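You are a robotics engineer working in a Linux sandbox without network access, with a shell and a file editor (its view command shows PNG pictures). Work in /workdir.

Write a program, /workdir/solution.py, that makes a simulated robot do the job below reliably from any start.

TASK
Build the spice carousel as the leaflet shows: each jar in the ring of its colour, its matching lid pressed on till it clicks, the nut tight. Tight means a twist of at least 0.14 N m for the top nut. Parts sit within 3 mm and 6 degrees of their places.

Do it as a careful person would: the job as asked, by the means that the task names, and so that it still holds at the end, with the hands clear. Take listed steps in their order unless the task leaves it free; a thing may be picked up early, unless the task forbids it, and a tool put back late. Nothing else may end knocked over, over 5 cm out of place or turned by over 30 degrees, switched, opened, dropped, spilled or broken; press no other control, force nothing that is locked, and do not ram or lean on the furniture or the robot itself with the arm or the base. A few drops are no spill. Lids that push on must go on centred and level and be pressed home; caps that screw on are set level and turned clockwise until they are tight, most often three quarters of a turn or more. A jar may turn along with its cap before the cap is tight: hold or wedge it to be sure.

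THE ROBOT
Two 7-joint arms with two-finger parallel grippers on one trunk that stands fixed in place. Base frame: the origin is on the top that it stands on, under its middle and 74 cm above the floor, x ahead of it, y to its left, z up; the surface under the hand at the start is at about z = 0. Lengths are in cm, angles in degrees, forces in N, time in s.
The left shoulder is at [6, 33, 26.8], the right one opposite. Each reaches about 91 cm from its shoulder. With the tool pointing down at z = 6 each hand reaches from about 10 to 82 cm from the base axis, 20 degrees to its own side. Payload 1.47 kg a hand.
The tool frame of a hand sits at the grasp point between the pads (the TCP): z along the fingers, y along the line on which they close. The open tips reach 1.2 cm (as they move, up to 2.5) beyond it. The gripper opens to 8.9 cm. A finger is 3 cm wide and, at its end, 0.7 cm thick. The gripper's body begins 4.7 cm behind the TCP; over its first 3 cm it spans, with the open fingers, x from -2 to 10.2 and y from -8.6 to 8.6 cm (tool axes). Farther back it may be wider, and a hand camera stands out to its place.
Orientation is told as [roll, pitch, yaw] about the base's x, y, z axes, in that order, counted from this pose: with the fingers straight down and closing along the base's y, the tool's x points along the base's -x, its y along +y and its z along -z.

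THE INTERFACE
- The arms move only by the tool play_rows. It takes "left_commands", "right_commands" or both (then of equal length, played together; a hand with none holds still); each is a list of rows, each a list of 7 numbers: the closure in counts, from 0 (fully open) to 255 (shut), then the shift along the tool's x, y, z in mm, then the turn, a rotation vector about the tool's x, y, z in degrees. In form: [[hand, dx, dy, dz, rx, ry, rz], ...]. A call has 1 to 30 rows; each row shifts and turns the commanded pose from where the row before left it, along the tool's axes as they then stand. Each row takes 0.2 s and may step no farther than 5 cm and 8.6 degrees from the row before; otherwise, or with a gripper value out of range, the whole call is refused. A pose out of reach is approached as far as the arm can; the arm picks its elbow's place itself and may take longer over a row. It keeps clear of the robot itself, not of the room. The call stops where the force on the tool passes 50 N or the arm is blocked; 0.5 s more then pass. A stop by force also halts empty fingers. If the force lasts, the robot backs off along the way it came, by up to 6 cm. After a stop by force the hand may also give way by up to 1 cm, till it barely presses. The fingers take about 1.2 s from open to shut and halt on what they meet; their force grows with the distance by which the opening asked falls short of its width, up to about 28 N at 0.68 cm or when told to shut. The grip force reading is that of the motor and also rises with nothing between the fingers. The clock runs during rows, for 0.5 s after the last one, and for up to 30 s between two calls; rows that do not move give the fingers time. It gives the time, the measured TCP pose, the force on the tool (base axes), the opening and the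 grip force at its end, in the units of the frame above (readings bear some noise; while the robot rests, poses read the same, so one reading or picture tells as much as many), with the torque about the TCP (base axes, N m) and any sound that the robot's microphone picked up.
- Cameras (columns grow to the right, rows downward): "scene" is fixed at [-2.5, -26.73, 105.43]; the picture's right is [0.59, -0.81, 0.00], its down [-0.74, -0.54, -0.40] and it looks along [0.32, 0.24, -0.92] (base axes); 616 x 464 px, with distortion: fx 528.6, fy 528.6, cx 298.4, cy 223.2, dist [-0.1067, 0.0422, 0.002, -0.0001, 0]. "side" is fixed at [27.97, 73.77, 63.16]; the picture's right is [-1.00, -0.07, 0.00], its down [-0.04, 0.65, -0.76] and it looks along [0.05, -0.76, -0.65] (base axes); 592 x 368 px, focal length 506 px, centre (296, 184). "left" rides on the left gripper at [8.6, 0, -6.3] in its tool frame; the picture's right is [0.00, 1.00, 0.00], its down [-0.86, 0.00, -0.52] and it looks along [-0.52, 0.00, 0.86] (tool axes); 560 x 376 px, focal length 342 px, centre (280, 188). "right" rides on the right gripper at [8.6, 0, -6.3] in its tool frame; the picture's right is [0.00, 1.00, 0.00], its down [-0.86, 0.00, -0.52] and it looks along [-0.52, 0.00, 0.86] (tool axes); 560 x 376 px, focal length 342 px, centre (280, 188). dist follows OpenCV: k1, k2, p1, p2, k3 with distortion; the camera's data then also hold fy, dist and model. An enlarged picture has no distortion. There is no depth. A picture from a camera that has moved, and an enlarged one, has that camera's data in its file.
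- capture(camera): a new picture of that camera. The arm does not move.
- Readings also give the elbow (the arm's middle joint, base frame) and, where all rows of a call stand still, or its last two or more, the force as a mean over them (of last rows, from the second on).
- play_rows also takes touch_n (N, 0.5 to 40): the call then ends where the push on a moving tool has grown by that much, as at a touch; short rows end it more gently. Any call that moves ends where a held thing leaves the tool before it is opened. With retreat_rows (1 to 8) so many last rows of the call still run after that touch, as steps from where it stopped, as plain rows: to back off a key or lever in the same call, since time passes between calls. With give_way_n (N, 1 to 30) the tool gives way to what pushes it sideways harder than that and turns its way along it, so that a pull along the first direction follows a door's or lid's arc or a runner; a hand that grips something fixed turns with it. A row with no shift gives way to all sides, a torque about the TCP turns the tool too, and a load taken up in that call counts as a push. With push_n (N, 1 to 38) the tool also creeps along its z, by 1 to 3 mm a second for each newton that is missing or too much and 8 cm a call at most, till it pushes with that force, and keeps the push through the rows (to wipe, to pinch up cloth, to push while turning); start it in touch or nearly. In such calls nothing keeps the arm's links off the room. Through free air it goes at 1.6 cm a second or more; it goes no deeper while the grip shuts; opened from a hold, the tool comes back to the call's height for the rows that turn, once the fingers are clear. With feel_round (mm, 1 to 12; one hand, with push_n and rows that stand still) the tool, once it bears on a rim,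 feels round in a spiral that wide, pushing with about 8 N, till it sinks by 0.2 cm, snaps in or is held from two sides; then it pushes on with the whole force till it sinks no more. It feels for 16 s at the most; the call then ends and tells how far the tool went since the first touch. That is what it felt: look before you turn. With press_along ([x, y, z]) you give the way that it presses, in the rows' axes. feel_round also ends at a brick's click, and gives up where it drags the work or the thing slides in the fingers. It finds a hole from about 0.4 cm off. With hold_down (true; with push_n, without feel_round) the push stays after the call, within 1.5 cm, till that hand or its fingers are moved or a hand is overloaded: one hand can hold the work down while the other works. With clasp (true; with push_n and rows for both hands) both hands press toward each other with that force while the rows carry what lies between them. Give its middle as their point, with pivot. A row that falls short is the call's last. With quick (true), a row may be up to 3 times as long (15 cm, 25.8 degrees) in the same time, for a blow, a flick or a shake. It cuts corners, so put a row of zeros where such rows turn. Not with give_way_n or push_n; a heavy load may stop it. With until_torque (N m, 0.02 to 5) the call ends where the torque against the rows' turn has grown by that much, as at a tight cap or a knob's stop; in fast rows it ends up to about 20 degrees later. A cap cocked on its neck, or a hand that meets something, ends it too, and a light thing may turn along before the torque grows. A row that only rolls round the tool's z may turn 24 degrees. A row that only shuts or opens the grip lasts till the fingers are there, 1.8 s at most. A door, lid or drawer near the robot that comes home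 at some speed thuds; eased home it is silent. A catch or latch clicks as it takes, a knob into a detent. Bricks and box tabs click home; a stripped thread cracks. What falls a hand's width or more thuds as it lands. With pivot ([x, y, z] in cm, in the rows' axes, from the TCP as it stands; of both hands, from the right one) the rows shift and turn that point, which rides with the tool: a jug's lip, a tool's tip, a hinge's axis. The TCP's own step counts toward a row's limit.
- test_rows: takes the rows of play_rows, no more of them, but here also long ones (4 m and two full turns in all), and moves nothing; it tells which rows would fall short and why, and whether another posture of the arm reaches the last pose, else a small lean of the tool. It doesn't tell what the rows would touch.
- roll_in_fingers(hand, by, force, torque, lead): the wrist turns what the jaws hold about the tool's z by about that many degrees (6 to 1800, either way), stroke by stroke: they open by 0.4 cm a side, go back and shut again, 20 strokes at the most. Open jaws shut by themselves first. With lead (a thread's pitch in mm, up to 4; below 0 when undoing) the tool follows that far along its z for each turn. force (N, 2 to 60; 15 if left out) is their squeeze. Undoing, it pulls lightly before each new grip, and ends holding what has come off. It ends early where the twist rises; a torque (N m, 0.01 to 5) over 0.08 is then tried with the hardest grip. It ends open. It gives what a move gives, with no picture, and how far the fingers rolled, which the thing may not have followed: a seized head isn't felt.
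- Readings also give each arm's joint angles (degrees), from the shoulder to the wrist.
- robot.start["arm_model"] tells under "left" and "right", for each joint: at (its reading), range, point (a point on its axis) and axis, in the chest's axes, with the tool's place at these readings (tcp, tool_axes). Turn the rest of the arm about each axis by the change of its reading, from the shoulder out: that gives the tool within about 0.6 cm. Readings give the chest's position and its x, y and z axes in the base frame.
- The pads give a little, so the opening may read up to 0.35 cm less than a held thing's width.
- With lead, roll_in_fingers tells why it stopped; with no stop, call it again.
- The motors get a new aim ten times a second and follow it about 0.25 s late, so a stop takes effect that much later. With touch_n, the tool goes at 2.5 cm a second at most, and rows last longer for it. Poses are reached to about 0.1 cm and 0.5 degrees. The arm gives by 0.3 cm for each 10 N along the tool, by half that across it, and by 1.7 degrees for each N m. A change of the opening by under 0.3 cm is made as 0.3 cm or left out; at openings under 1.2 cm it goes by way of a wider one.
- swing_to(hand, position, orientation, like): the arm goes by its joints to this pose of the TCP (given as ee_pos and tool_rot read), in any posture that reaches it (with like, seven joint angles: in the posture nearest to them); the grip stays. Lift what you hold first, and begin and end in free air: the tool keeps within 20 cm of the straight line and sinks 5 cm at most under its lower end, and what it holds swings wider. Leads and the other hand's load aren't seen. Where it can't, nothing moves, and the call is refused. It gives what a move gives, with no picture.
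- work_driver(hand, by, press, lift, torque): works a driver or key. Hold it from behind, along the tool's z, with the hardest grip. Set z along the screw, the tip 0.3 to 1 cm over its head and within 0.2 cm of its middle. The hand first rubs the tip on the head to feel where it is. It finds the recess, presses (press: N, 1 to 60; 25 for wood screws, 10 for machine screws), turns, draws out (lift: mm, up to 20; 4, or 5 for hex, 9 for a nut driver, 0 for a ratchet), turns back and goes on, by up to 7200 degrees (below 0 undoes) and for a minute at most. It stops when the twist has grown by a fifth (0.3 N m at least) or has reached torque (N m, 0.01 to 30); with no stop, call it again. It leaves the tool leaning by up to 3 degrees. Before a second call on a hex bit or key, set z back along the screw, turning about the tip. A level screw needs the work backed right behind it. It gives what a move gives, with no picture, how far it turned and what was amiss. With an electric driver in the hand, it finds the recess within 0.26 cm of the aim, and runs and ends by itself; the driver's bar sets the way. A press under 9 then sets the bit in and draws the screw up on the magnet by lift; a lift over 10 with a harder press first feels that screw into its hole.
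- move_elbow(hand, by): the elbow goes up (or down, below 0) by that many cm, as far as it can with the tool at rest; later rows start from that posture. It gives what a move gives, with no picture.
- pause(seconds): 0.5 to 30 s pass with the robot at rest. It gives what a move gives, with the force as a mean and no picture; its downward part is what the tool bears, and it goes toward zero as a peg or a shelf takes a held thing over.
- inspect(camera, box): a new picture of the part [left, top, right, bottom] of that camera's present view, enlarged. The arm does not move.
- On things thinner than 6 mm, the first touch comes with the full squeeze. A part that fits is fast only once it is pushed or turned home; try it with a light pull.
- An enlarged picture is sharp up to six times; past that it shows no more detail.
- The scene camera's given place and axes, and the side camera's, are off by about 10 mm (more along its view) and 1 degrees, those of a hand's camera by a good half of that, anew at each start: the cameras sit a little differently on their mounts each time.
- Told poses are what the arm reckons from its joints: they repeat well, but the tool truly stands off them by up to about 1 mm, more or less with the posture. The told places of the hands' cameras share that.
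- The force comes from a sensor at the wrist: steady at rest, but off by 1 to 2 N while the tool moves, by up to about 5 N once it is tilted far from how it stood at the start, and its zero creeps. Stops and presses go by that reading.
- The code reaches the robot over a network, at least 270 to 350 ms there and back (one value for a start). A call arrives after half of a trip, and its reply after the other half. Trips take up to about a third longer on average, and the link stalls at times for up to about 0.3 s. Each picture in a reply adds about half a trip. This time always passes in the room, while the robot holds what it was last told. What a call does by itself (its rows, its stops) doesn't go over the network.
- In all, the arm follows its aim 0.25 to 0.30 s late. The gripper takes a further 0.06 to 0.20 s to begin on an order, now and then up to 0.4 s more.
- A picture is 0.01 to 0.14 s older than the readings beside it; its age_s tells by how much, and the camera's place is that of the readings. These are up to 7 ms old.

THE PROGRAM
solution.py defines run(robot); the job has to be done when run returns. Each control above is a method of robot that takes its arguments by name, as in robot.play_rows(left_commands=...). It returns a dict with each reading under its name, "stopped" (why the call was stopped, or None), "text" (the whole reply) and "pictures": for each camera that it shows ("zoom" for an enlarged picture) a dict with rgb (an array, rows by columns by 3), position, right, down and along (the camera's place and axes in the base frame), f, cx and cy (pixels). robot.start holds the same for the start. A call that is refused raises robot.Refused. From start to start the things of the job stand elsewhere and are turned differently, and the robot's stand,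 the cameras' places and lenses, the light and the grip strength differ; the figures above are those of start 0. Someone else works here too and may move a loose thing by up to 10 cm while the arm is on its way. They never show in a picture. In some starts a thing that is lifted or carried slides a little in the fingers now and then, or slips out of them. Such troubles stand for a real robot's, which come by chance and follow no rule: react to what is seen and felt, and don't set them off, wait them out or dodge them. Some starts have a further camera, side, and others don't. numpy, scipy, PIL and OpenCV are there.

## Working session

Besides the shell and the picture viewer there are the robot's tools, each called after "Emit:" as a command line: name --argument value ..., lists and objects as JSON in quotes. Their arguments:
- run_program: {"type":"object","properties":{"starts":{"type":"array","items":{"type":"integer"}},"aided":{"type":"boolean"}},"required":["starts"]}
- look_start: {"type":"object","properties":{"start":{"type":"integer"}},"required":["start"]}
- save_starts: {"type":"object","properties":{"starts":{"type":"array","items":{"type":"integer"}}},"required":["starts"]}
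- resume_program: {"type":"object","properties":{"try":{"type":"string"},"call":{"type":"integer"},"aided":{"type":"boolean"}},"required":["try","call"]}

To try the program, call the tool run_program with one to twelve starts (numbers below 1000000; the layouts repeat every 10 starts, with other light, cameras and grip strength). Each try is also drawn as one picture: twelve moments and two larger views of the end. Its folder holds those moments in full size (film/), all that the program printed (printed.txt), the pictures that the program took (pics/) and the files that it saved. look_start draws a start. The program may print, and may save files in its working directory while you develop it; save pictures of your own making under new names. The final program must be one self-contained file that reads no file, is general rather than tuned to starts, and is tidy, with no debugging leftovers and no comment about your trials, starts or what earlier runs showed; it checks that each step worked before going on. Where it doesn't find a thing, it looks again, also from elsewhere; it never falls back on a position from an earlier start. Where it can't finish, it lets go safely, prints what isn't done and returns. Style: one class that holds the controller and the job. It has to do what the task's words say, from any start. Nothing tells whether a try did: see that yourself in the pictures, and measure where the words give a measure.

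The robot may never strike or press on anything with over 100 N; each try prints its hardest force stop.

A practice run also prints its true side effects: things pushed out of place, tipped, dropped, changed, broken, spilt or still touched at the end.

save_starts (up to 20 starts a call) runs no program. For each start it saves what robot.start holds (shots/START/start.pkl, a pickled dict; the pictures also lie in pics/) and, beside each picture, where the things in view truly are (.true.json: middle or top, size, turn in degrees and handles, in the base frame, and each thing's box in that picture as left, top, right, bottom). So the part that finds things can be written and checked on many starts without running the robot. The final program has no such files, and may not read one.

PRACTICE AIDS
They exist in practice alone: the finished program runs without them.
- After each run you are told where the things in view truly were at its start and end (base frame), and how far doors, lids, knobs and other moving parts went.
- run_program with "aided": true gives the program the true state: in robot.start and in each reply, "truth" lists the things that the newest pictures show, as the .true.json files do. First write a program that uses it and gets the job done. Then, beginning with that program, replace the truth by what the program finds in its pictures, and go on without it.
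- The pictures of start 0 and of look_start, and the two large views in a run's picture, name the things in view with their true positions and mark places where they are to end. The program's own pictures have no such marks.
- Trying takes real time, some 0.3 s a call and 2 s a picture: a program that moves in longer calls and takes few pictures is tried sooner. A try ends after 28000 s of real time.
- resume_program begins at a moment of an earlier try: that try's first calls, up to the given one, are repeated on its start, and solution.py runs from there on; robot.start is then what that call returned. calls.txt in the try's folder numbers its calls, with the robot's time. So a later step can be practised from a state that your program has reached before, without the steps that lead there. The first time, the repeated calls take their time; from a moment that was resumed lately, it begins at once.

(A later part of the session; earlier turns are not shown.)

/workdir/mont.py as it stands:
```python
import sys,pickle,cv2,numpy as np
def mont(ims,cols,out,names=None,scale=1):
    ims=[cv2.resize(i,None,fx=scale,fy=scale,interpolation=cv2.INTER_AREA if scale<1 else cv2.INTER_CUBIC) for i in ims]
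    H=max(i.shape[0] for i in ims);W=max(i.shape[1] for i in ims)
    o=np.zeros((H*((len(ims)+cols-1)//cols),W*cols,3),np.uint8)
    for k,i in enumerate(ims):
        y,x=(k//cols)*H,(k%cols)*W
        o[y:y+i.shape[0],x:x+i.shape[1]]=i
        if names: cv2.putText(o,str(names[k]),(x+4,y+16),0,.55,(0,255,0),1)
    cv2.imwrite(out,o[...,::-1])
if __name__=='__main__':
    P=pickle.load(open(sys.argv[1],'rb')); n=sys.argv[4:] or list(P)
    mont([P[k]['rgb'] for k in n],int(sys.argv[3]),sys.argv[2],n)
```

```bash
cd /workdir; cat src/p3_vision.py
```

```text
    # ------------------------------------------------------------------ pictures

    def look(self):
        """Takes a picture with the working hand's camera."""
        picture = self.robot.capture(camera=self.hand)['pictures'][self.hand]
        u, _, vt = np.linalg.svd(np.array([picture['right'], picture['down'], picture['along']]).T)
        rgb = cv2.GaussianBlur(picture['rgb'].astype(np.float32) / 255, (0, 0), .7)
        view = Record(hand=self.hand, pose=self.pose(), opening=self.reading('opening'),
                      lab=cv2.cvtColor(rgb, cv2.COLOR_RGB2Lab), centre=np.array([picture['cx'], picture['cy']]) - .5,
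                      told=(np.array(picture['position'], float), u @ vt, picture['f']))
        self.remount(view)
        return view

    def remount(self, view):
        """Corrects a view's camera by the calibration, and marks what the fingers leave clear."""
        place, axes, f = view.told
        mount = self.mount[view.hand]
        view.eye, view.axes, view.f = place + axes @ mount[:3], axes @ turn(mount[3:6]), f * (1 + mount[6])
        view.clear = np.zeros(view.lab.shape[:2], np.float32)
        view.clear[3:-3, 3:-3] = 1
        half, tip, slack = view.opening / 2, tip_depth(view.opening), .1 if mount.any() else .6
        for side in (-1, 1):
            section = (half - slack, tip + slack), (half + 1.1 + slack, tip + slack), (half - slack, tip - 4), (half + 2.5, tip - 4.5)
            corners = np.array([(x, side * y, z) for x in (-1.5 - slack, 1.5 + slack) for y, z in section])
            self.blank(view, view.pose[:3] + corners @ axes_of(view.pose).T)

    @staticmethod
    def blank(view, points):
        cv2.fillConvexPoly(view.clear, cv2.convexHull(project(view, points).round().astype(np.int32)), 0)

    def cylinders(self, but=()):
        """The solids of all things that stand somewhere."""
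        return [(*t.pos[:2], radius, t.pos[2] + bottom, t.pos[2] + top) for t in self.things.values()
                if t.state in ('loose', 'fitted') and t.name not in but for radius, bottom, top in SHAPES[t.kind].solids]

    def visible(self, view, points, but=()):
        return (sample(view.clear, project(view, points)) > .9) & ~hidden(points, view.eye, self.cylinders(but))

    @staticmethod
    def flatten(view, height, middle, reach):
        """The picture as a map of a level plane: its corner, colours, edge directions and valid part."""
        rows, columns = view.clear.shape
        seen = np.array([cast(view, np.array(c), height)[:2] for c in product((0, columns), (0, rows))])
        low = np.maximum(seen.min(0), np.subtract(middle[:2], reach))
        high = np.maximum(np.minimum(seen.max(0), np.add(middle[:2], reach)), low + 1)
        xs, ys = np.arange(low[0], high[0], GRID), np.arange(low[1], high[1], GRID)
        pixels = project(view, np.stack(np.broadcast_arrays(xs[None], ys[:, None], height), -1)).astype(np.float32)
        blur = GRID / 2 * view.f / np.linalg.norm(view.eye - [*middle[:2], height])
        lab = cv2.remap(cv2.GaussianBlur(view.lab, (0, 0), blur) if blur > .7 else view.lab, pixels, None, cv2.INTER_LINEAR)
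        valid = cv2.erode(cv2.remap(view.clear, pixels, None, cv2.INTER_NEAREST), np.ones((3, 3)))
        dx, dy = (cv2.Sobel(lab, -1, a, 1 - a, scale=1 / 8) for a in (1, 0))
        xx, yy, xy = (cv2.transform(a * b, np.ones((1, 3))) for a, b in ((dx, dx), (dy, dy), (dx, dy)))
        return Record(low=low, lab=lab, valid=valid, edges=((xx - yy) + 2j * xy) / (xx + yy + 1) * valid)

    @staticmethod
    def around(image, radius, order=0, width=.08):
        """At each place of a map, the mean over a circle round it, weighted by a harmonic of the bearing."""
        t = np.arange(-int(radius / GRID) - 4, int(radius / GRID) + 5) * GRID
        z = t[None] + 1j * t[:, None]
        kernel = np.exp(-.5 * ((abs(z) - radius) / width) ** 2)
        kernel = kernel / kernel.sum() * np.exp(-1j * order * np.angle(z))
        pairs = [(image.real, kernel.real)] + ([(-image.imag, kernel.imag)] if np.iscomplexobj(image) else [])
        return sum(cv2.filter2D(a.astype(np.float32), -1, b, borderType=cv2.BORDER_CONSTANT) for a, b in pairs)

    def detect(self, view, kind, middle=(27., -5.), reach=(29., 60.), floor=FLOOR):
        """Places where the view shows the top of a thing of this kind, the likeliest first."""
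        radius, top = SHAPES[kind].face
        plan = self.flatten(view, floor + top, middle, np.add(reach, radius + RING_PITCH * (kind == 'turntable')))
        score = self.around(plan.edges, radius, 2, .15 if kind in ('turntable', 'foot', 'nut') else .08)
        score /= np.maximum(self.around(plan.valid, radius), .75)
        if kind == 'turntable':
            rings = np.maximum(score - .3, 0)
            pattern = self.around(rings + 0j, RING_PITCH, 8, .15) + 1j * self.around(-1j * rings, RING_PITCH, 8, .15)
            score = np.tanh(abs(pattern) * 12)
        elif kind in ('washer', 'sleeve'):
            score = np.sqrt(score.clip(0) * self.around(plan.edges, .58, 2).clip(0))
        peaks = (score == maximum_filter(score, 21)) & (score > .35) & (plan.valid > 0)
        bearings, found = np.arange(0, 360, 10), []
        spokes = unit(bearings)[:, :2] / GRID
        for i, j in np.argwhere(peaks[1:-1, 1:-1]) + 1:
            cell = np.array([k + (a - c) / (2 * (a - 2 * b + c) - 1e-9)
                             for k, (a, b, c) in ((j, score[i, j - 1:j + 2]), (i, score[i - 1:i + 2, j]))])
            face = np.median(sample(plan.lab, cell + .76 * radius * spokes), axis=0)
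            core = sample(plan.lab, cell + .3 * spokes)[:, 0].mean()
            busy = sample(abs(plan.edges), cell + np.array([.25, .4, .55])[:, None, None] * radius * spokes).mean()
            grey, pierced = ramp(saturation(face), .45, .3), ramp(face[0] - core, 3, 12)
            likeness = {'foot': grey * ramp(face[0], 65, 50), 'nut': grey * ramp(face[0], 50, 35), 'turntable': 1.,
                        'washer': grey * pierced, 'sleeve': (1 - grey) * pierced, 'lid': ramp(busy, .65, .3),
                        'jar': grey * ramp(face[0], 30, 45) * (.6 + .4 * ramp(busy, .15, .35))}[kind]
            holes = -sample(plan.lab, cell + HOLE_PITCH * spokes)[:, 0] @ np.exp(6j * np.radians(bearings))
            pos = np.r_[plan.low + GRID * cell, floor]
            if score[i, j] * likeness > .35 and (abs(pos[:2] - middle[:2]) < reach).all():
                found.append(Record(kind=kind, view=view, pos=pos, pixel=project(view, pos + top * UP),
                                    score=score[i, j] * likeness,
                                    yaw=-np.angle(pattern[i, j], deg=True) / 8 if kind == 'turntable' else np.angle(holes, deg=True) / 6))
        return sorted(found, key=lambda f: -f.score)

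    # ------------------------------------------------------------------ fitting shapes to pictures

    def pieces(self, thing, holes):
        """The round shapes that a thing is made of or carries, with their places on it."""
        pieces = [(thing.kind, np.zeros(3))]
        if thing.kind == 'jar' and holes:
            pieces += [('hole', place) for place in np.vstack([np.zeros(3), HOLE_PITCH * unit(np.arange(0, 360, 60))])]
        if thing.kind == 'turntable':
            pieces += [('ring', RING_PITCH * unit(45 * k)) for k in range(8)]
        return pieces + [(rider.kind, self.seat(rider)) for rider in self.riders(thing)]

    def outline(self, thing, view, holes):
        """Points on the edges of a thing that the view should show, their directions and outward normals."""
        eye, parts, solids = (view.eye - thing.pos) @ thing.rot, [], []
        for kind, place in self.pieces(thing, holes):
            for radius, height, side in SHAPES[kind].rims:
                out = unit(np.linspace(0, 360, int(np.clip(16 * radius, 8, 80)), endpoint=False))
                points = place + radius * out + height * UP
                facing = ((eye - points) * out).sum(1) / np.linalg.norm(eye - points, axis=1)
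                parts.append(np.hstack([points, np.cross(UP, out), out])[side * facing >= .05 * abs(side)])
            for radius, bottom, top in SHAPES[kind].solids:
                solids.append((*place[:2], radius, place[2] + bottom, place[2] + top))
                if top - bottom > 1.2 and apart(eye, place) > 1.5 * radius:
                    spread = np.degrees(np.arccos(radius / apart(eye, place)))
                    for out in unit(bearing(place, eye) + np.array([-spread, spread])):
                        heights = np.arange(bottom + .3, top - .2, .35)
                        parts.append([np.r_[place + radius * out + h * UP, UP, out] for h in heights])
        parts = np.vstack(parts)
        parts = parts[~hidden(parts[:, :3], eye, solids)]
        parts = parts[self.visible(view, thing.pos + parts[:, :3] @ thing.rot.T, [thing.name] + [r.name for r in self.riders(thing)])]
        return parts[:, :3], parts[:, 3:6], parts[:, 6:]

    def trace(self, thing, view, window):
        """Finds a thing's edges within a window (cm) of where they are expected."""
        points, along, out = self.outline(thing, view, holes=window < .2 and thing.state != 'held')
        world = thing.pos + (points + thing.swell * out) @ thing.rot.T
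        pixels = project(view, world)
        tangent = project(view, world + .01 * along @ thing.rot.T) - pixels
        tangent /= np.linalg.norm(tangent, axis=1, keepdims=True) + 1e-9
        normal = tangent[:, ::-1] * [1, -1]
        scale = view.f / np.linalg.norm(view.eye - (world.mean(0) if len(world) else thing.pos))
        width = max(2., round(window * scale))
        steps = np.arange(-width - 1, width + 1.1, .5)
        lines = pixels[:, None] + steps[:, None] * normal[:, None]
        profile = sum(sample(view.lab, lines + k * tangent[:, None]) for k in (-1, 0, 1)) / 3
        slope, steps = np.linalg.norm(profile[:, 2:] - profile[:, :-2], axis=2), steps[2:-2]
        peak = (slope[:, 1:-1] >= slope[:, 2:]) & (slope[:, 1:-1] >= slope[:, :-2])
        best = np.argmax(peak * np.sqrt(slope[:, 1:-1]) * np.exp(-(steps / width) ** 2), axis=1)
        a, b, c = (slope[np.arange(len(best)), best + k] for k in range(3))
        offset = steps[best] + (.25 * (a - c) / np.minimum(a - 2 * b + c, -1e-6)).clip(-.5, .5)
        weight = ramp(b, .7, 3.) * (b >= np.maximum(a, c))
        return Record(thing=thing, view=view, points=points, out=out, normal=normal, weight=weight, soft=width / 3,
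                      pixels=pixels + offset[:, None] * normal,
                      match=(ramp(b, .7, 1.5) * (weight > 0) * (abs(offset) < max(.8, .06 * scale))).sum() / max(len(b), 15))

    def adjust(self, things, marks, slack, calibrate):
        """One robust Gauss-Newton step of the things' poses, and maybe the camera mounts, toward the marks.

        slack says how far each thing may stray from its prior: shift, turn and a swelling of its radii.
        """
        first = {id(t): 14 + 7 * k for k, t in enumerate(things)}
        strayed = np.concatenate([self.mount[hand] * calibrate for hand in SIDE] + [t.strayed for t in things])
        mount_slack = np.array([1., 1., 1.5, 1., 1., 1., .002]) if calibrate else np.full(7, 1e-6)
        prior = np.concatenate([mount_slack] * 2 + [slack(t) for t in things]) ** -2.
        blocks = []
        for m in marks:
            thing, view = m.thing, m.view
            arm = (m.points + thing.swell * m.out) @ thing.rot.T
            q = (thing.pos + arm - view.eye) @ view.axes
            lateral = (m.normal * q[:, :2]).sum(1) / q[:, 2]
            by_q = view.f / q[:, 2:] * np.c_[m.normal, -lateral]
            by_world = by_q @ view.axes.T
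            jacobian = np.c_[-by_q, np.radians(np.cross(by_q, q)), view.f * lateral, by_world @ thing.frame,
                             np.radians(np.cross(arm, by_world)) @ thing.frame, (by_world * (m.out @ thing.rot.T)).sum(1)]
            columns = np.r_[np.arange(7) + 7 * (view.hand == 'right'), np.arange(7) + first[id(thing)]]
            miss = (m.normal * (project(view, thing.pos + arm) - m.pixels)).sum(1)
            blocks.append((jacobian, columns, miss, m.weight * 2 / np.sqrt(1 + m.weight.sum() / 20), m.soft))
        step = np.zeros(len(prior))
        for _ in range(5):
            hessian, gradient = np.diag(prior), prior * strayed
            for jacobian, columns, miss, weight, soft in blocks:
                weighted = jacobian.T * weight / (1 + ((miss + jacobian @ step[columns]) / soft) ** 2)
                hessian[np.ix_(columns, columns)] += weighted @ jacobian
                gradient[columns] += weighted @ miss
            step = -np.linalg.solve(hessian, gradient)
        for thing in things:
            change = step[first[id(thing)]:][:7]
            thing.strayed = thing.strayed + change
            thing.pos, thing.rot = thing.pos + thing.frame @ change[:3], turn(thing.frame @ change[3:6]) @ thing.rot
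            thing.swell += change[6]
        if calibrate:
            self.mount = {hand: self.mount[hand] + step[7 * k:7 * k + 7] for k, hand in enumerate(SIDE)}
            for view in {id(m.view): m.view for m in marks}.values():
                self.remount(view)

    def slack(self, thing):
        if thing.state == 'held':
            return np.array([.3, .05, .3, .7, 3., 2., .02])
        if thing.state == 'fitted':
            rocking = .8 if any(t.kind == 'jar' and t.state == 'fitted' for t in self.things.values()) else .05
            return np.array([.3, .3, .06, rocking, rocking, 10., .02])
        return np.array([1., 1., .02 if thing.kind == 'foot' else .25 if self.trays is None else .07, .01, .01, 10., .03])

    def fit(self, things, windows=(.4, .3, .19, .12, .1), calibrate=False):
        """Fits things to the views that show them; returns the share of edges matched in the last one."""
        for thing in things:
            thing.strayed, thing.swell = np.zeros(7), 0.
        for window in windows:
            marks = [self.trace(thing, view, window) for thing in things for view in thing.views]
            self.adjust(things, marks, self.slack, calibrate)
        return self.trace(things[-1], things[-1].views[-1], .15).match

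    def best_fit(self, thing, starts):
        """Fits a thing from its pose and, unless that matches well, from others (pos, rot); keeps the best."""
        known, fits = thing.pos, []
        for thing.pos, thing.rot in [(thing.pos, thing.rot), *starts]:
            match = self.fit([thing])
            fits.append(Record(match=match, pos=thing.pos, rot=thing.rot))
            if match > .92:
                break
        best = max(fits, key=lambda fit: fit.match - .03 * np.linalg.norm(fit.pos - known))
        thing.pos, thing.rot = best.pos, best.rot
        return best.match

    def shows(self, view, thing):
        """Whether a view shows a thing where it is thought to be; None if too little of it would show."""
        probe = Record(**{**vars(thing), 'views': [view]})
        if len(self.outline(probe, view, holes=False)[0]) < 30:
            return None
        return bool(self.fit([probe]) > .35 and apart(probe.pos, thing.pos) < (.5 if thing.state == 'fitted' else 1.))

    # ------------------------------------------------------------------ telling things and colours apart

    @staticmethod
    def new_thing(found):
        return Record(name=None, kind=found.kind, colour=None, state='loose', pos=found.pos.copy(), rot=turn(found.yaw * UP),
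                      views=[found.view], frame=np.eye(3), strayed=np.zeros(7), swell=0.)

    def tint(self, thing, points, views):
        """The median colour of points on a thing; views that show a jar's side count for more."""
        points, colours = thing.pos + points @ thing.rot.T, []
        for view in views:
            keep = self.visible(view, points, but=(thing.name,))
            if thing.kind == 'jar':
                sight = (view.eye - points) / np.linalg.norm(view.eye - points, axis=1, keepdims=True)
                facing = ((points - thing.pos)[:, :2] * sight[:, :2]).sum(1) / 2
                keep = np.repeat(np.arange(len(points)), (keep * (10 * facing).clip(0) ** 2).astype(int))
            colours.append(sample(view.lab, project(view, points[keep])))
        colours = np.vstack(colours)
        return np.median(colours, axis=0) if len(colours) else None

    def colour_gaps(self, thing, views):
        circle = unit(np.arange(0, 360, 10))
        tint = self.tint(thing, 2.07 * circle + 6.35 * UP if thing.kind == 'jar' else 1.4 * circle + 1.6 * UP, views)
        return np.array([1.5 if tint is None else colour_gap(tint, colour) for colour in COLOURS])

    def gather(self, found, reach):
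        """Groups the finds of several views into things, those seen best first."""
        groups = []
        for f in sorted(found, key=lambda f: -f.score):
            top = SHAPES[f.kind].face[1]
            f.pos = cast(f.view, f.pixel, top + (0. if f.kind == 'foot' else self.floor(f.pos))) - top * UP
            near = [g for g in groups if g.kind == f.kind and apart(g.pos, f.pos) < reach]
            if not near:
                groups.append(self.new_thing(f))
                groups[-1].finds = [f]
            elif all(v is not f.view for v in near[0].views):
                near[0].views.append(f.view)
                near[0].finds.append(f)
                near[0].pos = np.mean([other.pos for other in near[0].finds], axis=0)
        for group in groups:
            group.score = sum(f.score ** 2 for f in group.finds)
        return sorted(groups, key=lambda g: -g.score)

    def explained(self, thing):
        """Whether a find is the robot's stand, or lies where another thing is known to be."""
        taken = STANDS + [c for c in self.cylinders(but=(thing.name,)) if c[3] < thing.pos[2] + SHAPES[thing.kind].solids[-1][2]]
        return any(apart(thing.pos, c) < c[2] + SHAPES[thing.kind].solids[0][0] - 1. for c in taken)

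    def take_stock(self, found):
        """Names the things still missing among the finds of several views."""
        groups = [g for g in self.gather(found, .9) if len(g.views) > 1]
        for kind in KINDS:
            names = [f'{colour} {kind}' for colour in COLOURS] if kind in ('jar', 'lid') else [kind]
            wanted = [k for k, name in enumerate(names) if name not in self.things]
            choice = []
            for group in groups:
                if wanted and group.kind == kind and not self.explained(group) and all(apart(group.pos, g.pos) > 3.5 for g in choice):
                    self.fit([group])
                    choice.append(group)
            if not choice:
                continue
            gaps = np.array([self.colour_gaps(g, g.views)[wanted] if len(names) > 1 else [0.] for g in choice])
            cost = gaps.clip(0, 2) - np.array([np.log(g.score) for g in choice])[:, None]
            for i, j in zip(*linear_sum_assignment(cost)):
                if gaps[i, j] < (1.4 if kind == 'jar' else 1.):
                    thing = choice[i]
                    thing.name, thing.colour = names[wanted[j]], list(COLOURS)[wanted[j]] if len(names) > 1 else None
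                    self.things[thing.name] = thing

    def calibrate(self, found):
        """Finds how the hand cameras truly sit, by making the views of the same things agree."""
        for reach, soft in ((2.5, 6.), (2.5, 3.), (1.2, 1.5), (.8, 1.)):
            groups = [g for g in self.gather([f for f in found if f.score > .6], reach) if len(g.views) > 2]
            marks = [Record(thing=g, view=f.view, points=np.tile(SHAPES[g.kind].face[1] * UP, (2, 1)), out=np.zeros((2, 3)),
                            normal=np.eye(2), pixels=f.pixel, weight=np.full(2, .3), soft=soft) for g in groups for f in g.finds]
            self.adjust(groups, marks, self.slack, True)
        self.take_stock(found)
        if not self.things:
            raise RuntimeError('no parts are to be seen')
        self.fit(list(self.things.values()), (.4, .3, .3, .19, .12, .1), calibrate=True)

    def map_trays(self, views):
        """Maps the trays, which are grey where the table is not."""
        cells = np.stack(np.meshgrid(np.arange(400), np.arange(700)), -1) * MAP_CELL + MAP_CORNER
        coloured = grey = 0
        for view in views:
            bare = Record(**{**vars(view), 'clear': view.clear.copy()})
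            for thing in self.things.values():
                for solid in SHAPES[thing.kind].solids:
                    self.blank(bare, hull(thing.pos, thing.rot, solid, .25))
            shade = (saturation(view.lab) - .28) * bare.clear
            shades = [sample(shade, project(view, np.insert(cells, 2, height, -1))) for height in (0., TRAY_RIM)]
            coloured, grey = coloured + (np.max(shades, 0) > 0), grey + (shades[0] < 0)
        table = cv2.morphologyEx(np.uint8(coloured > 1), cv2.MORPH_OPEN, np.ones((2, 2)))
        _, labels, stats, _ = cv2.connectedComponentsWithStats(table)
        table *= stats[labels, cv2.CC_STAT_AREA] * MAP_CELL ** 2 > 60
        open_ground = np.all([apart(cells, stand) > stand[2] + .5 for stand in STANDS], 0) & (table == 0)
        open_ground &= (cells[..., 0] > 9) & (cells[..., 0] < self.leaflet + .5)
        grey, trays = cv2.morphologyEx(np.uint8(open_ground & (grey > 1)), cv2.MORPH_OPEN, np.ones((4, 4))), np.zeros_like(table)
        for contour in cv2.findContours(grey, cv2.RETR_EXTERNAL, cv2.CHAIN_APPROX_SIMPLE)[0]:
            if cv2.contourArea(cv2.convexHull(contour)) * MAP_CELL ** 2 > 250:
                box = cv2.boxPoints(cv2.minAreaRect(contour))
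                cv2.fillConvexPoly(trays, cv2.convexHull(np.vstack([box, box + [2.5 / MAP_CELL, 0]]).round().astype(np.int32)), 1)
        trays[table > 0] = 0
        self.trays = MAP_CELL * (cv2.distanceTransform(trays, cv2.DIST_L2, 5) - cv2.distanceTransform(1 - trays, cv2.DIST_L2, 5))

    def read_rings(self):
        """Tells which ring of the turntable has which colour."""
        table, circle = self.things['turntable'], 2.43 * unit(np.arange(0, 360, 10)) + 1.8 * UP
        tints = [self.tint(table, RING_PITCH * unit(45 * k) + circle, table.views) for k in range(8)]
        gaps = np.array([[1.5 if tint is None else colour_gap(tint, colour) for tint in tints] for colour in COLOURS])
        self.rings = dict(zip(COLOURS, 45 * linear_sum_assignment(gaps.clip(0, 3))[1]))
```

```bash
cd /workdir; cat src/p4_job.py
```

```text
    # ------------------------------------------------------------------ keeping track of things

    def survey(self):
        """Looks over the table with both hands, calibrates their cameras and takes stock."""
        views = []
        for hand, looks in SURVEY.items():
            self.use(hand)
            for look in looks:
                try:
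                    self.travel(viewpoint(*look))
                except RuntimeError as trouble:
                    print('Looking from short of a viewpoint:', trouble)
                views.append(self.look())
        found = [found for view in views for kind in KINDS for found in self.detect(view, kind)]
        self.calibrate(found)
        self.things = {}
        self.take_stock(found)
        self.leaflet = max([45.] + [t.pos[0] + SHAPES[t.kind].solids[0][0] + .5 for t in self.things.values()])
        self.map_trays(views)
        for thing in self.things.values():
            thing.pos[2] = self.floor(thing.pos)
        self.fit(list(self.things.values()), (.19, .12, .1), calibrate=True)
        note('survey', self)  #D

    def lose(self, thing):
        self.last_seen[thing.name] = self.things.pop(thing.name).pos

    def views_of(self, place, turns=(140, 220)):
        """Views of a place from several sides, with the nearer hand unless the working one holds something."""
        if not self.held:
            self.use(min(SIDE, key=lambda hand: abs(apart(place, SHOULDER[hand]) - 30) - 8 * (hand == self.hand)))
            self.set_fingers(WIDEST)
        arounds = list(range(60, 280, 40))
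        for wanted in turns:
            for around in sorted(arounds, key=lambda a: abs(a - wanted)):
                arounds.remove(around)
                pose = viewpoint(place, 37, bearing(SHOULDER[self.hand], place) + SIDE[self.hand] * around, 10)
                if apart(pose, SHOULDER[self.hand]) > 20 and pose[1] > WALL + 14 and self.can_reach(pose):
                    self.travel(pose)
                    yield self.without_held(self.look())
                    break

    def find(self, name):
        """The thing of this name. If it isn't known, looks round where it was and then all over the table."""
        if name in self.things:
            return self.things[name]
        near, found = self.last_seen.get(name, np.array([30., 0., 0.])), []
        places = sorted((np.array([x, y, 0.]) for x in (15, 30, 44) for y in range(-45, 46, 18)), key=lambda p: apart(p, near))
        for place in [near] + places:
            found += [f for view in self.views_of(place) for f in self.detect(view, name.split()[-1])]
            self.take_stock(found)
            if name in self.things:
                note('found', self, self.things[name])  #D
                return self.things[name]
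        raise LookupError(f'the {name} is nowhere to be seen')

    def sight(self, thing):
        """Checks from close by that a loose thing and its neighbours are where they were, and refines its place."""
        view, known = self.look(), thing.pos
        finds = self.detect(view, thing.kind, known, (1.5, 1.5), known[2])
        thing.views = thing.views[-1:] + [view]
        match = self.best_fit(thing, [(found.pos, thing.rot) for found in finds])
        note('sight', self, thing, match, known, [round(float(f.score), 2) for f in finds])  #D
        gone = [t for t in self.things.values() if t.state == 'loose' and t is not thing and t.kind != 'foot'
                and apart(t.pos, known) < 16 and view.pose[2] > 20 and self.shows(view, t) is False]
        if match < (.45 if finds else .65) or apart(thing.pos, known) > 1.:
            gone.append(thing)
        for other in gone:
            self.lose(other)
        if gone:
            raise RuntimeError(f'the {gone[-1].name} is not where it was')
        if apart(thing.pos, known) > .5:
            raise RuntimeError(f'the {thing.name} has been moved')

    def base(self):
        """The part that the carousel's places are counted from."""
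        table = self.things.get('turntable')
        return table if table and table.state == 'fitted' else self.things['foot']

    def riders(self, thing):
        if thing.state != 'fitted' or thing is not self.base():
            return []
        return [t for t in self.things.values() if t.state == 'fitted' and t is not thing]

    def seat(self, thing):
        """A part's home in the base's axes."""
        aside = RING_PITCH * unit(self.rings[thing.colour]) if thing.colour else 0.
        return aside + (SEATS[thing.kind].home - SEATS[self.base().kind].home) * UP

    def spin(self, table, view):
        """How the turntable is turned, by where the view shows the rings' colours."""
        yaws, circle, score = np.arange(0, 360, 1.5), unit(np.arange(0, 360, 15)), 0
        for colour, angle in self.rings.items():
            pixels = project(view, table.pos + RING_PITCH * unit(yaws + angle)[:, None] + np.multiply.outer([2.43, 3.], circle)[:, None] + 1.8 * UP)
            on, off = ramp(colour_gap(sample(view.lab, pixels), colour), 1.2, .6)
            score += ((on - off) * sample(view.clear, pixels).min(0)).sum(1)
        return yaws[np.argmax(score)]

    def sight_carousel(self, view, fresh, place=None):
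        """Fits the carousel to a view, and to the ones before unless it may have stirred; tells whether it is there."""
        base = self.base()
        before = dict(vars(base))
        base.views = ([] if fresh else base.views[-3:]) + [view]
        if fresh:
            base.pos = np.r_[(base.pos if place is None else place)[:2], SEATS[base.kind].home]
            base.rot = turn(self.spin(base, view) * UP) if base.kind == 'turntable' else np.eye(3)
        match = self.fit([base])
        note('carousel', self, base, match, before['pos'])  #D
        if match < .35:
            vars(base).update(before)
            return False
        for rider in self.riders(base):
            rider.pos, rider.rot = base.pos + base.rot @ self.seat(rider), base.rot
        return True

    def find_carousel(self):
        """Measures where the carousel stands from two sides, wherever it has got to; returns the last view."""
        base, seen = self.base(), False
        for view in self.views_of(base.pos, (140, 220, 100, 260, 180)):
            if seen and self.sight_carousel(view, fresh=False):
                return view
            finds = self.detect(view, base.kind, base.pos, (13, 13), SEATS[base.kind].home)
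            seen = any(self.sight_carousel(view, True, place) for place in [found.pos for found in finds[:2]] + [base.pos])
        raise RuntimeError('the carousel is not to be seen')

    def without_held(self, view):
        for solid in SHAPES[self.held.kind].solids if self.held else ():
            self.blank(view, hull(self.held.pos, self.held.rot, solid, .12))
        return view

    def sight_held(self):
        """Measures how the held thing sits in the fingers, where it may have slid or swung; returns the view."""
        thing, view = self.held, self.look()
        before = thing.offset, thing.attitude  #D
        thing.views, pos, rot = [view], thing.pos, thing.rot
        pads = view.pose[:3] + GRIPS[thing.kind].lead * thing.frame[:, 2]
        slides = [z * UP + x * unit(view.pose[5]) for x in (0, .5, -.5) for z in (0, -.35, .35, -.7, -1.1, -1.5, -2., -2.5)]
        thing.match = self.best_fit(thing, [(pos + slide, rot) for slide in slides[1:]])
        if thing.match < .62:
            swings = [turn(angle * thing.frame[:, 1]) for angle in (12, -12, 25, -25)]
            thing.match = self.best_fit(thing, [(pads + swing @ (pos - pads) + slide, swing @ rot) for swing in swings for slide in slides])
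        if thing.match < .45:
            thing.pos, thing.rot = pos, rot
        thing.offset, thing.attitude = (thing.pos - view.pose[:3]) @ thing.frame, thing.frame.T @ thing.rot
        note('held', self, thing, thing.match, before)  #D
        return self.without_held(view)

    # ------------------------------------------------------------------ picking up and putting down

    def pick(self, thing):
        """Takes a loose thing and lifts it; returns the tilt of the tool."""
        kind, grip, rises = thing.kind, GRIPS[thing.kind], (0., .35, .7) if thing.kind == 'lid' else (0.,)
        stances = [stance for hand in SIDE for stance in self.stances(hand, kind, thing.pos, grip.tilts, (thing.name,), rises)]
        for stance in stances:
            stance.cost += 4 * (not self.suits(kind, stance.hand, stance.tilt))
        stance = self.choose(stances, kind)
        log('PICK', thing.name, self.hand, stance.tilt, round(stance.yaw), 'rise', stance.rise, 'cost %.1f' % stance.cost, thing.pos.round(2))  #D

        def grasp():
            return grasp_pose(kind, thing.pos + stance.rise * UP, stance.tilt, stance.yaw)

        self.set_fingers(grip.opening)
        thing.views, above = [], viewpoint(thing.pos, 34, stance.yaw, 0)
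        low = min(thing.pos[2] + 11.3, grasp()[2] + 9.)
        high = max(CRUISE, low + 5)
        self.travel(above if kind == 'washer' and stance.tilt and self.can_reach(above) else backed(grasp(), high))
        self.sight(thing)
        self.move(backed(grasp(), high), backed(grasp(), low + 1))
        self.sight(thing)
        if not self.move(backed(grasp(), low), grasp(), step=.5, touch_n=4):
            if self.pose()[2] > grasp()[2] + .45:
                self.snags.append(grasp())
                raise RuntimeError(f'the fingers met something beside the {thing.name}')
            self.shift(.3 * UP)
        self.set_fingers(0.)
        if not -.4 < self.reading('opening') - grip.width < .2:
            self.snags.append(grasp())
            self.set_fingers(grip.opening)
            raise RuntimeError(f'the fingers missed the {thing.name}')
        pose, self.last_seen[thing.name] = self.pose(), thing.pos
        self.held, thing.state, thing.frame = thing, 'held', axes_of(pose)
        thing.offset, thing.attitude = (thing.pos - pose[:3]) @ thing.frame * [1, 0, 1], thing.frame.T @ thing.rot
        self.shift(1.5 * UP, step=.8)
        if apart(thing.pos, SHOULDER[self.hand]) < 18:
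            self.withdraw()
        return stance.tilt

    def suits(self, kind, hand, tilt):
        """Whether a part held like this can go straight to its place."""
        farthest = apart(self.base().pos, SHOULDER[hand]) + RING_PITCH * (kind in ('jar', 'lid'))
        return farthest < 69 and (kind == 'sleeve' or tilt == GRIPS[kind].tilts[0])

    def release(self, state):
        thing, self.held = self.held, None
        thing.state, thing.frame, thing.views = state, np.eye(3), []
        self.set_fingers(GRIPS[thing.kind].opening)
        return thing

    def free_spot(self, thing):
        """A level place with room round it that both hands can reach."""
        if thing.kind == 'turntable':
            return self.last_seen[thing.name]
        radius = SHAPES[thing.kind].solids[0][0]
        spots = np.array([(x, y, 0.) for x in np.arange(16, 45, 1.5) for y in np.arange(-40, 41, 1.5)])
        taken = self.cylinders((thing.name,)) + [(*self.base().pos[:2], 12.)] + [(*s[:2], 18.) for s in SHOULDER.values()]
        taken += [(*snag[:2], 1.) for snag in self.snags]
        room = np.min([apart(spots, c) - c[2] for c in taken] + [abs(self.inside(spots)) + 1], axis=0) - radius
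        stretch = np.max([apart(spots, shoulder) for shoulder in SHOULDER.values()], axis=0)
        best = np.argmin(6 * ramp(room, 6, 1) ** 2 + 20 * (room < 1.5) + stretch / 30)
        log('  spot', spots[best], room[best].round(1))  #D
        return spots[best] + self.floor(spots[best]) * UP

    def set_down(self, spot):
        """Stands the held thing on the table."""
        thing = self.held
        tilt = min(GRIPS[thing.kind].tilts, key=lambda t: abs(t - self.pose()[4]))
        yaw = self.choose(self.stances(self.hand, thing.kind, spot, (tilt,), (), (0., .7)), thing.kind).yaw
        self.travel(self.carry_pose(spot + 10 * UP, tilt, yaw))
        self.sight_held()
        pose = self.carry_pose(spot + .8 * UP, tilt, yaw)
        if not self.move(pose, step=.5, touch_n=4) and thing.pos[2] > spot[2] + 1:
            self.snags.append(pose)
            raise RuntimeError(f'the {thing.name} met something on its way down')
        self.shift(-2 * UP, step=.15, touch_n=3)
        self.release('loose')
        thing.pos, thing.rot = np.r_[thing.pos[:2], spot[2]], turn(bearing(np.zeros(3), thing.rot[:, 0]) * UP)
        self.withdraw()

    # ------------------------------------------------------------------ the steps

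    def target(self, thing, height):
        """Where a part's underside has to be at a height on its way home."""
        if thing.kind == 'lid':
            below = self.things[thing.colour + ' jar']
            return np.r_[(below.pos + 7.5 * below.rot[:, 2])[:2], height]
        base = self.base()
        entry = self.seat(thing) + (SEATS[thing.kind].entry - SEATS[thing.kind].home) * UP
        return np.r_[(base.pos + base.rot @ entry)[:2], height]

    def aim(self, thing, fresh):
        """Looks at the held part and at its place; tells whether that is where it was."""
        view = self.sight_held()
        if thing.match < .45 or not fresh and thing.rot[2, 2] < .985:
            raise RuntimeError(f'the {thing.name} has shifted in the fingers')
        if thing.kind != 'turntable' and not self.sight_carousel(view, fresh):
            return False
        if thing.kind == 'lid' and not fresh:
            jar = self.things[thing.colour + ' jar']
            jar.views, known = self.base().views, jar.pos
            jar.rot = jar.rot @ turn(self.holes(jar) * UP)
            match = self.fit([jar])
            note('jar', self, jar, match, known)  #D
            if match < .3 or apart(jar.pos, known) > .8:
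                self.lose(jar)
                raise RuntimeError(f'the {jar.name} is out of its ring')
        return True

    def holes(self, jar):
        """How a jar's pattern of holes is turned."""
        bearings = np.arange(0, 360, 10)
        points = jar.pos + (HOLE_PITCH * unit(bearings) + 8.05 * UP) @ jar.rot.T
        shade = sum(sample(view.clear, pixels) * (light.mean() - light) for view in jar.views
                    for pixels in [project(view, points)] for light in [sample(view.lab, pixels)[:, 0]])
        return np.angle(shade @ np.exp(6j * np.radians(bearings)), deg=True) / 6

    def bring(self, thing, tilt):
        """Carries the held part to just over its place."""
        kind, seat = thing.kind, SEATS[thing.kind]
        but = [t.name for t in self.things.values() if (t.colour == thing.colour if thing.colour else t.state == 'fitted')]
        for _ in range(4):
            planned = self.target(thing, seat.rest)
            yaw = self.choose(self.stances(self.hand, kind, planned, (tilt,), but), kind).yaw
            log('BRING', thing.name, tilt, round(yaw), planned.round(2))  #D
            self.travel(self.carry_pose(self.target(thing, self.cruise(kind) - GRIPS[kind].height), tilt, yaw))
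            if not self.aim(thing, fresh=True):
                self.find_carousel()
            elif apart(self.target(thing, seat.rest), planned) < .5:
                self.guarded(self.carry_pose(self.target(thing, seat.peek), tilt, yaw))
                if self.aim(thing, fresh=False):
                    pose = self.carry_pose(self.target(thing, seat.entry + .5), tilt, yaw)
                    self.guarded(pose)
                    self.move(pose)
                    return
        raise RuntimeError(f'the place of the {thing.name} could not be made out')

    def guarded(self, pose):
        if not self.move(pose, step=.5, touch_n=5):
            raise RuntimeError(f'the {self.held.name} met something on its way down')

    def lower(self, thing):
        """Lowers the held part till it rests. Where it catches, it feels for the way in."""
        seat, hanging, push = SEATS[thing.kind], self.reading('ft_force')[2], 4
        self.clicked = False
        for _ in range(8):
            entering = thing.pos[2] > seat.entry - 1.5
            depth = min(thing.pos[2] - seat.rest + 1.2, 3.3 if entering else 20.)
            touched = not self.shift(-depth * UP, step=.15 if entering else .5, touch_n=push) or self.reading('ft_force')[2] > hanging + 3
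            log('  lower', touched, thing.pos.round(2), (self.reading('ft_force') - hanging * UP).round(1))  #D
            if touched and thing.pos[2] > seat.rest + seat.play and thing.colour:
                self.sight_held()
            if thing.pos[2] < seat.rest - .8:
                break
            if touched and thing.pos[2] < seat.rest + seat.play:
                return
            if touched and thing.pos[2] < seat.entry - 2.5:
                push += 3
            elif touched:
                caught = thing.pos[2]
                self.play(np.zeros((3, 6)), push_n=8, feel_round=5, press_along=(-UP @ thing.frame).tolist())
                log('  feel', thing.pos.round(2))  #D
                if self.clicked and thing.kind == 'lid':
                    return
                if thing.pos[2] > caught - .2:
                    break
        raise RuntimeError(f'the {thing.name} would not go into its place')

    def roll(self, by, **options):
        reply = self.call('roll_in_fingers', hand=self.hand, by=by, force=20, lead=np.copysign(1.25, by), **options)
        return max(abs(reply['fingers rolled']), 90)

    def tighten(self, nut):
        """Screws the nut down from the top of the thread, some six turns. If it jams or never bites, it comes off again."""
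        self.held, turned, tight = None, 0., False
        while turned < 3300 and not tight:
            turned += self.roll(720, torque=.2)
            tight = 'torque asked for' in self.state['text']
        log('  nut', turned, self.pose().round(2))  #D
        if tight and turned > 1500:
            nut.state, nut.frame, nut.views = 'fitted', np.eye(3), []
            self.set_fingers(GRIPS['nut'].opening)
            return
        while turned > -720:
            turned -= self.roll(-720)
            if self.reading('opening') < GRIPS['nut'].width + .2:
                break
        self.held = nut
        self.set_fingers(0.)
        raise RuntimeError('the nut did not run down its thread')

    def press(self, lid):
        """Presses the lid on till it clicks: first as it is held, then harder with the shut fingertips."""
        if not self.clicked:
            self.play(np.zeros((10, 6)), push_n=28)
            log('  press', 28, self.clicked, lid.pos.round(2), self.reading('ft_force'))  #D
        self.release('loose')
        lid.pos = self.target(lid, SEATS['lid'].rest)
        if not self.clicked:
            above = np.r_[lid.pos + (SHAPES['lid'].solids[0][2] + tip_depth(0.) + .8) * UP, 0, 0, self.pose()[5]]
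            self.move(above)
            self.set_fingers(0.)
            self.shift(-1.6 * UP, step=.15, touch_n=3)
            for force in (30, 38):
                if not self.clicked:
                    self.play(np.zeros((10, 6)), push_n=force)
                    log('  press', force, self.clicked, self.pose()[:3].round(2), self.reading('ft_force'))  #D
            if not self.clicked:
                self.shift(-1.8 * UP, step=.1, touch_n=40)
                log('  press', 45, self.clicked, self.pose()[:3].round(2), self.reading('ft_force'))  #D
            self.move(above, step=1.)
            self.set_fingers(GRIPS['lid'].opening)
        if not self.clicked:
            raise RuntimeError(f'the {lid.name} did not click')
        lid.state = 'fitted'

    def check(self, thing):
        """Makes sure by sight that a part sits in its place."""
        view = self.look()
        if thing.kind == 'washer' or not (self.sight_carousel(view, fresh=True) and self.shows(view, thing)):
            if self.shows(self.find_carousel(), thing) is False:
                self.lose(thing)
                raise RuntimeError(f'the {thing.name} is not in its place')

    def install(self, thing):
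        """Fetches a part and fits it, or stands it where a hand can take it better."""
        tilt = self.pick(thing)
        if not self.suits(thing.kind, self.hand, tilt):
            self.set_down(self.free_spot(thing))
            return
        self.bring(thing, tilt)
        self.lower(thing)
        if thing.kind == 'nut':
            self.tighten(thing)
        elif thing.kind == 'lid':
            self.press(thing)
        else:
            self.release('fitted')
        self.things['foot'].state = 'fitted'
        self.move(backed(self.pose(), max(CRUISE, self.pose()[2] + 4)))
        self.check(thing)

    def in_the_way(self):
        """What stands where the turntable is to go."""
        return [t for t in self.things.values() if t.state == 'loose' and t.kind not in ('turntable', 'foot')
                and apart(t.pos, self.base().pos) < 11.5 + SHAPES[t.kind].solids[0][0]]

    def recover(self):
        """Brings the hand clear and empty after a step went wrong."""
        for _ in range(4):
            try:
                if self.held and self.held.pos[2] < 17 and apart(self.held.pos, self.base().pos) < 3:
                    self.shift(.4 * UP)
                    if not self.shift((18 - self.held.pos[2]) * UP, step=.5, touch_n=7):
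                        self.release('loose')
                if self.held:
                    self.set_down(self.free_spot(self.held))
                self.withdraw()
                return
            except RuntimeError as trouble:
                print(f'Not clear yet, as {trouble}.')
                log('TROUBLE2', trouble)  #D
                with suppress(RuntimeError):
                    self.park()

    def fitted(self, name):
        return name in self.things and self.things[name].state == 'fitted'

    def next_part(self, tries):
        """The first part that is missing and still worth a try. Without a jar, the other jars and lids can go on."""
        for name in ORDER:
            if not self.fitted(name) and (not name.endswith('lid') or self.fitted(name[:-3] + 'jar')):
                if tries[name] > 0:
                    return name
                if name in SHAPES:
                    break
        return None

    def assemble(self):
        """Fits one part after the other, and tries again where a step goes wrong."""
        tries = dict.fromkeys(ORDER, 14)
        while name := self.next_part(tries):
            lost = [other for other in ORDER if other not in self.things and tries[other] > 0]
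            name = lost[0] if lost else name
            tries[name] -= 1
            try:
                if lost:
                    self.find(name)
                elif name == 'turntable' and self.in_the_way():
                    thing = self.in_the_way()[0]
                    self.pick(thing)
                    self.set_down(self.free_spot(thing))
                else:
                    self.install(self.things[name])
            except LookupError as trouble:
                print(f'Leaving it out, as {trouble}.')
                tries[name] = 0
            except RuntimeError as trouble:
                print(f'Trying again, as {trouble}.')
                log('TROUBLE', trouble)  #D
                self.recover()
                if self.held:
                    raise
                if name == 'turntable':
                    self.find_carousel()

    def finish(self):
        """Lets go of what is held and takes the hand out of the way."""
        self.recover()
        try:
            if self.held:
                self.shift(-25 * UP, step=.5, touch_n=4)
                self.release('loose')
                self.withdraw()
            self.park()
        except RuntimeError as trouble:
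            print(f'The hand stays where it is, as {trouble}.')

    def run(self):
        try:
            self.survey()
            self.find('foot')
            self.find('turntable')
            self.read_rings()
            self.assemble()
        except (RuntimeError, LookupError) as trouble:
            print(f'Giving up, as {trouble}.')
        self.finish()
        missing = [name for name in ORDER if not self.fitted(name)]
        print(f'Not done: {", ".join(missing)}.' if missing else 'The carousel is built.')


def run(robot):
    Carousel(robot).run()
```

```bash
cd /workdir; cat sn.py; cat src/dev.py; cat off.py; cat lg.sh mv.sh; ./lg.sh 021_start46 'purple' 220 | tail -30
```

```text
import pickle,glob,sys,cv2,numpy as np
from mont import mont
def snaps(run):
    S=pickle.load(open('runs/%s/snaps.pkl'%run,'rb')); F=[f for f in sorted(glob.glob('runs/%s/pics/*.png'%run),key=lambda f:int(f.split('/')[-1].split('_')[0])) if not f.split('/')[-1].startswith('000')]
    for s,f in zip(S,F): s['file']=f
    return {s['n']:s for s in S if 'file' in s}
def rgb(s): return cv2.imread(s['file'])[...,::-1]
if __name__=='__main__':
    S=snaps(sys.argv[1]); n=[int(a) for a in sys.argv[3:]]
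    if not n: print(list(S))
    else: mont([rgb(S[k]) for k in n],int(sys.argv[2]),'view/a.png',n,.75 if int(sys.argv[2])>2 else 1)


# ---- development only
import pickle, copy, time, traceback
np.set_printoptions(suppress=True, linewidth=200, precision=2)
TN={'carousel foot':'foot','thrust washer':'washer','spice turntable':'turntable','bamboo sleeve':'sleeve','top nut':'nut'}
for a,b in zip('cayenne mace turmeric thyme poppy sumac nigella sesame'.split(),COLOURS): TN[a+' jar']=b+' jar'; TN[b+' jar lid']=b+' lid'
DEV=Record(t=0,n=0,truth={},snaps=[],job=None,where={},handled=set())
def log(*a):
    with open('log.txt','a') as f: print('%4d %6.1f'%(DEV.n,DEV.t),*a,file=f)
def bare(t):
    return Record(**{k:copy.copy(v) for k,v in vars(t).items() if k not in('views','finds')},views=[])
def err(t):
    T=DEV.truth.get(t.name)
    if T is None: return ''
    h=SHAPES[t.kind].solids[-1][2] if t.kind!='nut' else 3.5
    return 'err %s tilt %s'%((t.pos+t.rot[:,2]*h/2-T['centre']).round(2).tolist(),T['tilt'])
def lean(R): return np.degrees(R[:2,2]).round(1).tolist()
def note(tag,job,t=None,match=0,before=None,extra=''):
    if tag=='survey':
        log('survey',len(job.things),job.mount['left'].round(3),job.mount['right'].round(3),'leaflet %.1f'%job.leaflet)
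        for t in job.things.values(): log('   ',t.name,t.pos.round(2),len(t.views),err(t))
    elif tag=='held':
        log('  held',t.name,'m %.2f'%match,'off',t.offset.round(2),'d',(t.offset-before[0]).round(2),'lean',lean(t.rot),'op',job.reading('opening'),err(t))
    else:
        log(' ',tag,t.name,'m %.2f'%match,t.pos.round(2),'d',(t.pos-before).round(2) if before is not None else '','lean',lean(t.rot),'yaw %.1f'%bearing([0,0],t.rot[:,0]),err(t),extra)
def watch(j):
    for n,T in DEV.truth.items():
        old=DEV.where.get(n); DEV.where[n]=T; t=j.things.get(n)
        if old and (t is None or t.state=='loose') and n not in DEV.handled and (np.linalg.norm(np.subtract(T['centre'],old['centre']))>.35 or abs(T['tilt']-old['tilt'])>8): log('WATCH',n,old['centre'],'->',T['centre'],'tilt',T['tilt'])
        DEV.handled.discard(n)
    if j.held: DEV.handled.add(j.held.name)
class Spy:
    def __init__(s,robot): s.r=robot; s.start=robot.start; s.Refused=robot.Refused
    def __getattr__(s,name):
        def f(**kw):
            r=getattr(s.r,name)(**kw); DEV.n+=1; j=DEV.job; h=j.hand
            if name=='test_rows':
                if 'fall short' in r['text']: log('    test:',r['text'][:200].replace('\n',' '))
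                return r
            DEV.t=r.get('time_s',DEV.t)
            if name=='capture':
                T=r.get('truth') or []; DEV.truth={TN.get(t['name'],t['name']):t for t in (T['things'] if isinstance(T,dict) else T)}
                DEV.snaps.append(dict(n=DEV.n,hand=kw['camera'],state={k:v for k,v in j.state.items() if k not in('pictures','text','truth')},truth=DEV.truth,
                    pic={k:v for k,v in r['pictures'][kw['camera']].items() if k!='rgb'},things={k:bare(t) for k,t in j.things.items()},mount=dict(j.mount),rings=j.rings))
                watch(j)
                if len(DEV.snaps)%10==0: pickle.dump(DEV.snaps,open('snaps.pkl','wb'))
            else:
                extra=[l[:230] for l in r['text'].split('\n') if not l.startswith(('left_','right_','chest','time_s','stops so far','hardest press')) and 'joints allow' not in l]
                with open('moves.txt','a') as o: print('%4d %6.1f'%(DEV.n,DEV.t),name,h,len(kw.get(h+'_commands',[])),{k:v for k,v in kw.items() if 'commands' not in k},r[h+'_ee_pos'],r[h+'_tool_rot'],'F',r[h+'_ft_force'],'T',r[h+'_ft_torque'],'op',r[h+'_opening'],r[h+'_gripper_force'],'J',[round(x) for x in r[h+'_joint angles']],extra,file=o)
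                extra=[l for l in extra if 'as much as was asked' not in l and 'hardest press' not in l]
                if extra: log('    >>',extra)
            return r
        return f
def run(robot):
    DEV.job=Carousel(Spy(robot)); t0=time.time()
    try: DEV.job.run()
    except Exception: print(traceback.format_exc()[-900:])
    pickle.dump(DEV.snaps,open('snaps.pkl','wb')); log('END real %.0f'%(time.time()-t0))
# offline replay helpers
import pickle,time,build,copy
from sn import snaps,rgb
from mont import mont
exec(build.src); exec(open('src/dev.py').read().split('class Spy')[0])
def log(*a): print(*a)
def job_at(s,things=None,mount=None):
    j=Carousel(Record(start=s['state'])); j.hand=s['hand']; j.things=copy.deepcopy(s['things'] if things is None else things); j.mount=dict(mount or s['mount']); j.rings=s['rings']; DEV.truth=s['truth']
    return j
def view_at(j,s):
    j.hand=s['hand']; j.state=s['state']; j.robot=Record(capture=lambda camera:{'pictures':{camera:dict(s['pic'],rgb=rgb(s))}}); DEV.truth=s['truth']
    return j.look()
def surveyed(run):
    S=snaps(run); L=list(S.values()); j=job_at(L[min(14,len(L)-1)]); j.overviews=[view_at(j,s) for s in L[:14]]; return j,S
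def show(v): return (cv2.cvtColor(v.lab,cv2.COLOR_Lab2RGB)*255).clip(0,255).astype(np.uint8)
def overlay(j,v,things,zoom=2,box=None):
    im=cv2.resize(show(v),None,fx=zoom,fy=zoom,interpolation=cv2.INTER_CUBIC)
    for t in things:
        for u in project(v,t.pos+j.outline(t,v,True)[0]@t.rot.T): cv2.circle(im,tuple(np.round((u+.5)*zoom-.5).astype(int)),1,(0,255,255),-1)
    return im if box is None else im[box[1]*zoom:box[3]*zoom,box[0]*zoom:box[2]*zoom]
#!/bin/bash
# compact log viewer: lg.sh run [grep pattern]
grep -E '^ *[0-9]+ +[0-9.]+ ' runs/$1/log.txt | grep -E "${2:-.}" | sed -e 's/np.float32//g; s/  */ /g; s/, /,/g; s/ tilt 0//; s/-0\.0\b/0/g; s/\b0\././g; s/\[ /[/g; s/ \]/]/g' | cut -c1-${3:-150}
mv_ () 
{ 
    awk -v a=$2 -v b=$3 '$1>=a&&$1<=b' runs/$1/moves.txt | sed -e 's/play_rows//; s/ T \[[^]]*\]//; s/, /,/g; s/  */ /g' | cut -c1-${4:-210}
}
 32 50.8 purple jar [48.88 14.7 .39] 3 err [-.12,.0,.01]
 32 50.8 purple lid [19.31 23.18 .1] 7 
 305 685.2 PICK purple jar left 0 42 rise .0 cost .0 [48.88 14.7 .39]
 308 690.3 sight purple jar m .94 [48.89 14.64 .4] d [.01 -.06 .02] lean [0,.0] yaw 30.1 err [-.11,-.06,.03] [.93]
 310 693.3 sight purple jar m .93 [48.9 14.64 .39] d [.01 -. -.01] lean [0,.0] yaw 30.1 err [-.1,-.06,.01] [.81]
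 314 700.5 BRING purple jar 0 79 [40.48 -9.92 3.6]
 316 704.5 held purple jar m .96 off [-.05 .04 6.91] d [-.02 .04 .01] lean [-.1,.1] op 4.29 err [-.05,-.06,-.02]
 318 709.6 held purple jar m .94 off [-.04 .03 6.86] d [. -.01 -.05] lean [0,-.2] op 4.29 err [-.11,-.04,.08]
 470 993.0 PICK purple lid left -20 179 rise .0 cost 5.9 [19.31 23.18 .1]
 473 999.1 sight purple lid m .88 [19.31 23.23 .1] d [. .05 -.] lean [0,0] yaw 21.3 [.97]
 475 1001.5 sight purple lid m .81 [19.31 23.23 .02] d [-. -. -.08] lean [0,0] yaw 21.3 [.97]
 482 1016.9 held purple lid m 1.00 off [.61 .04 2.71] d [.07 .04 -.06] lean [.7,.1] op 4.48 
 487 1028.0 PICK purple lid left 0 177 rise .0 cost .9 [16.11 -1.08 .]
 490 1031.2 sight purple lid m .97 [15.98 -1.06 .] d [-.13 .02 .] lean [0,.0] yaw 19.3 [.98]
 492 1033.6 sight purple lid m .98 [16. -1.07 -.04] d [.02 -.01 -.05] lean [0,.0] yaw 19.3 [.97]
 496 1042.6 BRING purple lid 0 109 [40.15 -9.66 10.8]
 498 1047.8 held purple lid m 1.00 off [.14 .17 2.54] d [.11 .17 -.03] lean [-.2,-.5] op 4.48 
 500 1052.1 held purple lid m 1.00 off [.18 .09 2.5] d [.05 -.09 -.05] lean [.3,.1] op 4.48 
 500 1052.1 jar purple jar m .95 [40.12 -9.47 3.61] d [-.02 .08 .01] lean [.2,-.3] yaw 10.8 err [-.06,.01,.04] 
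 523 1095.7 TROUBLE the purple lid is not in its place
```

```bash
cd /workdir; python3 sn.py 021_start46 2 500 514 520 523
```

```text
(no output)
```

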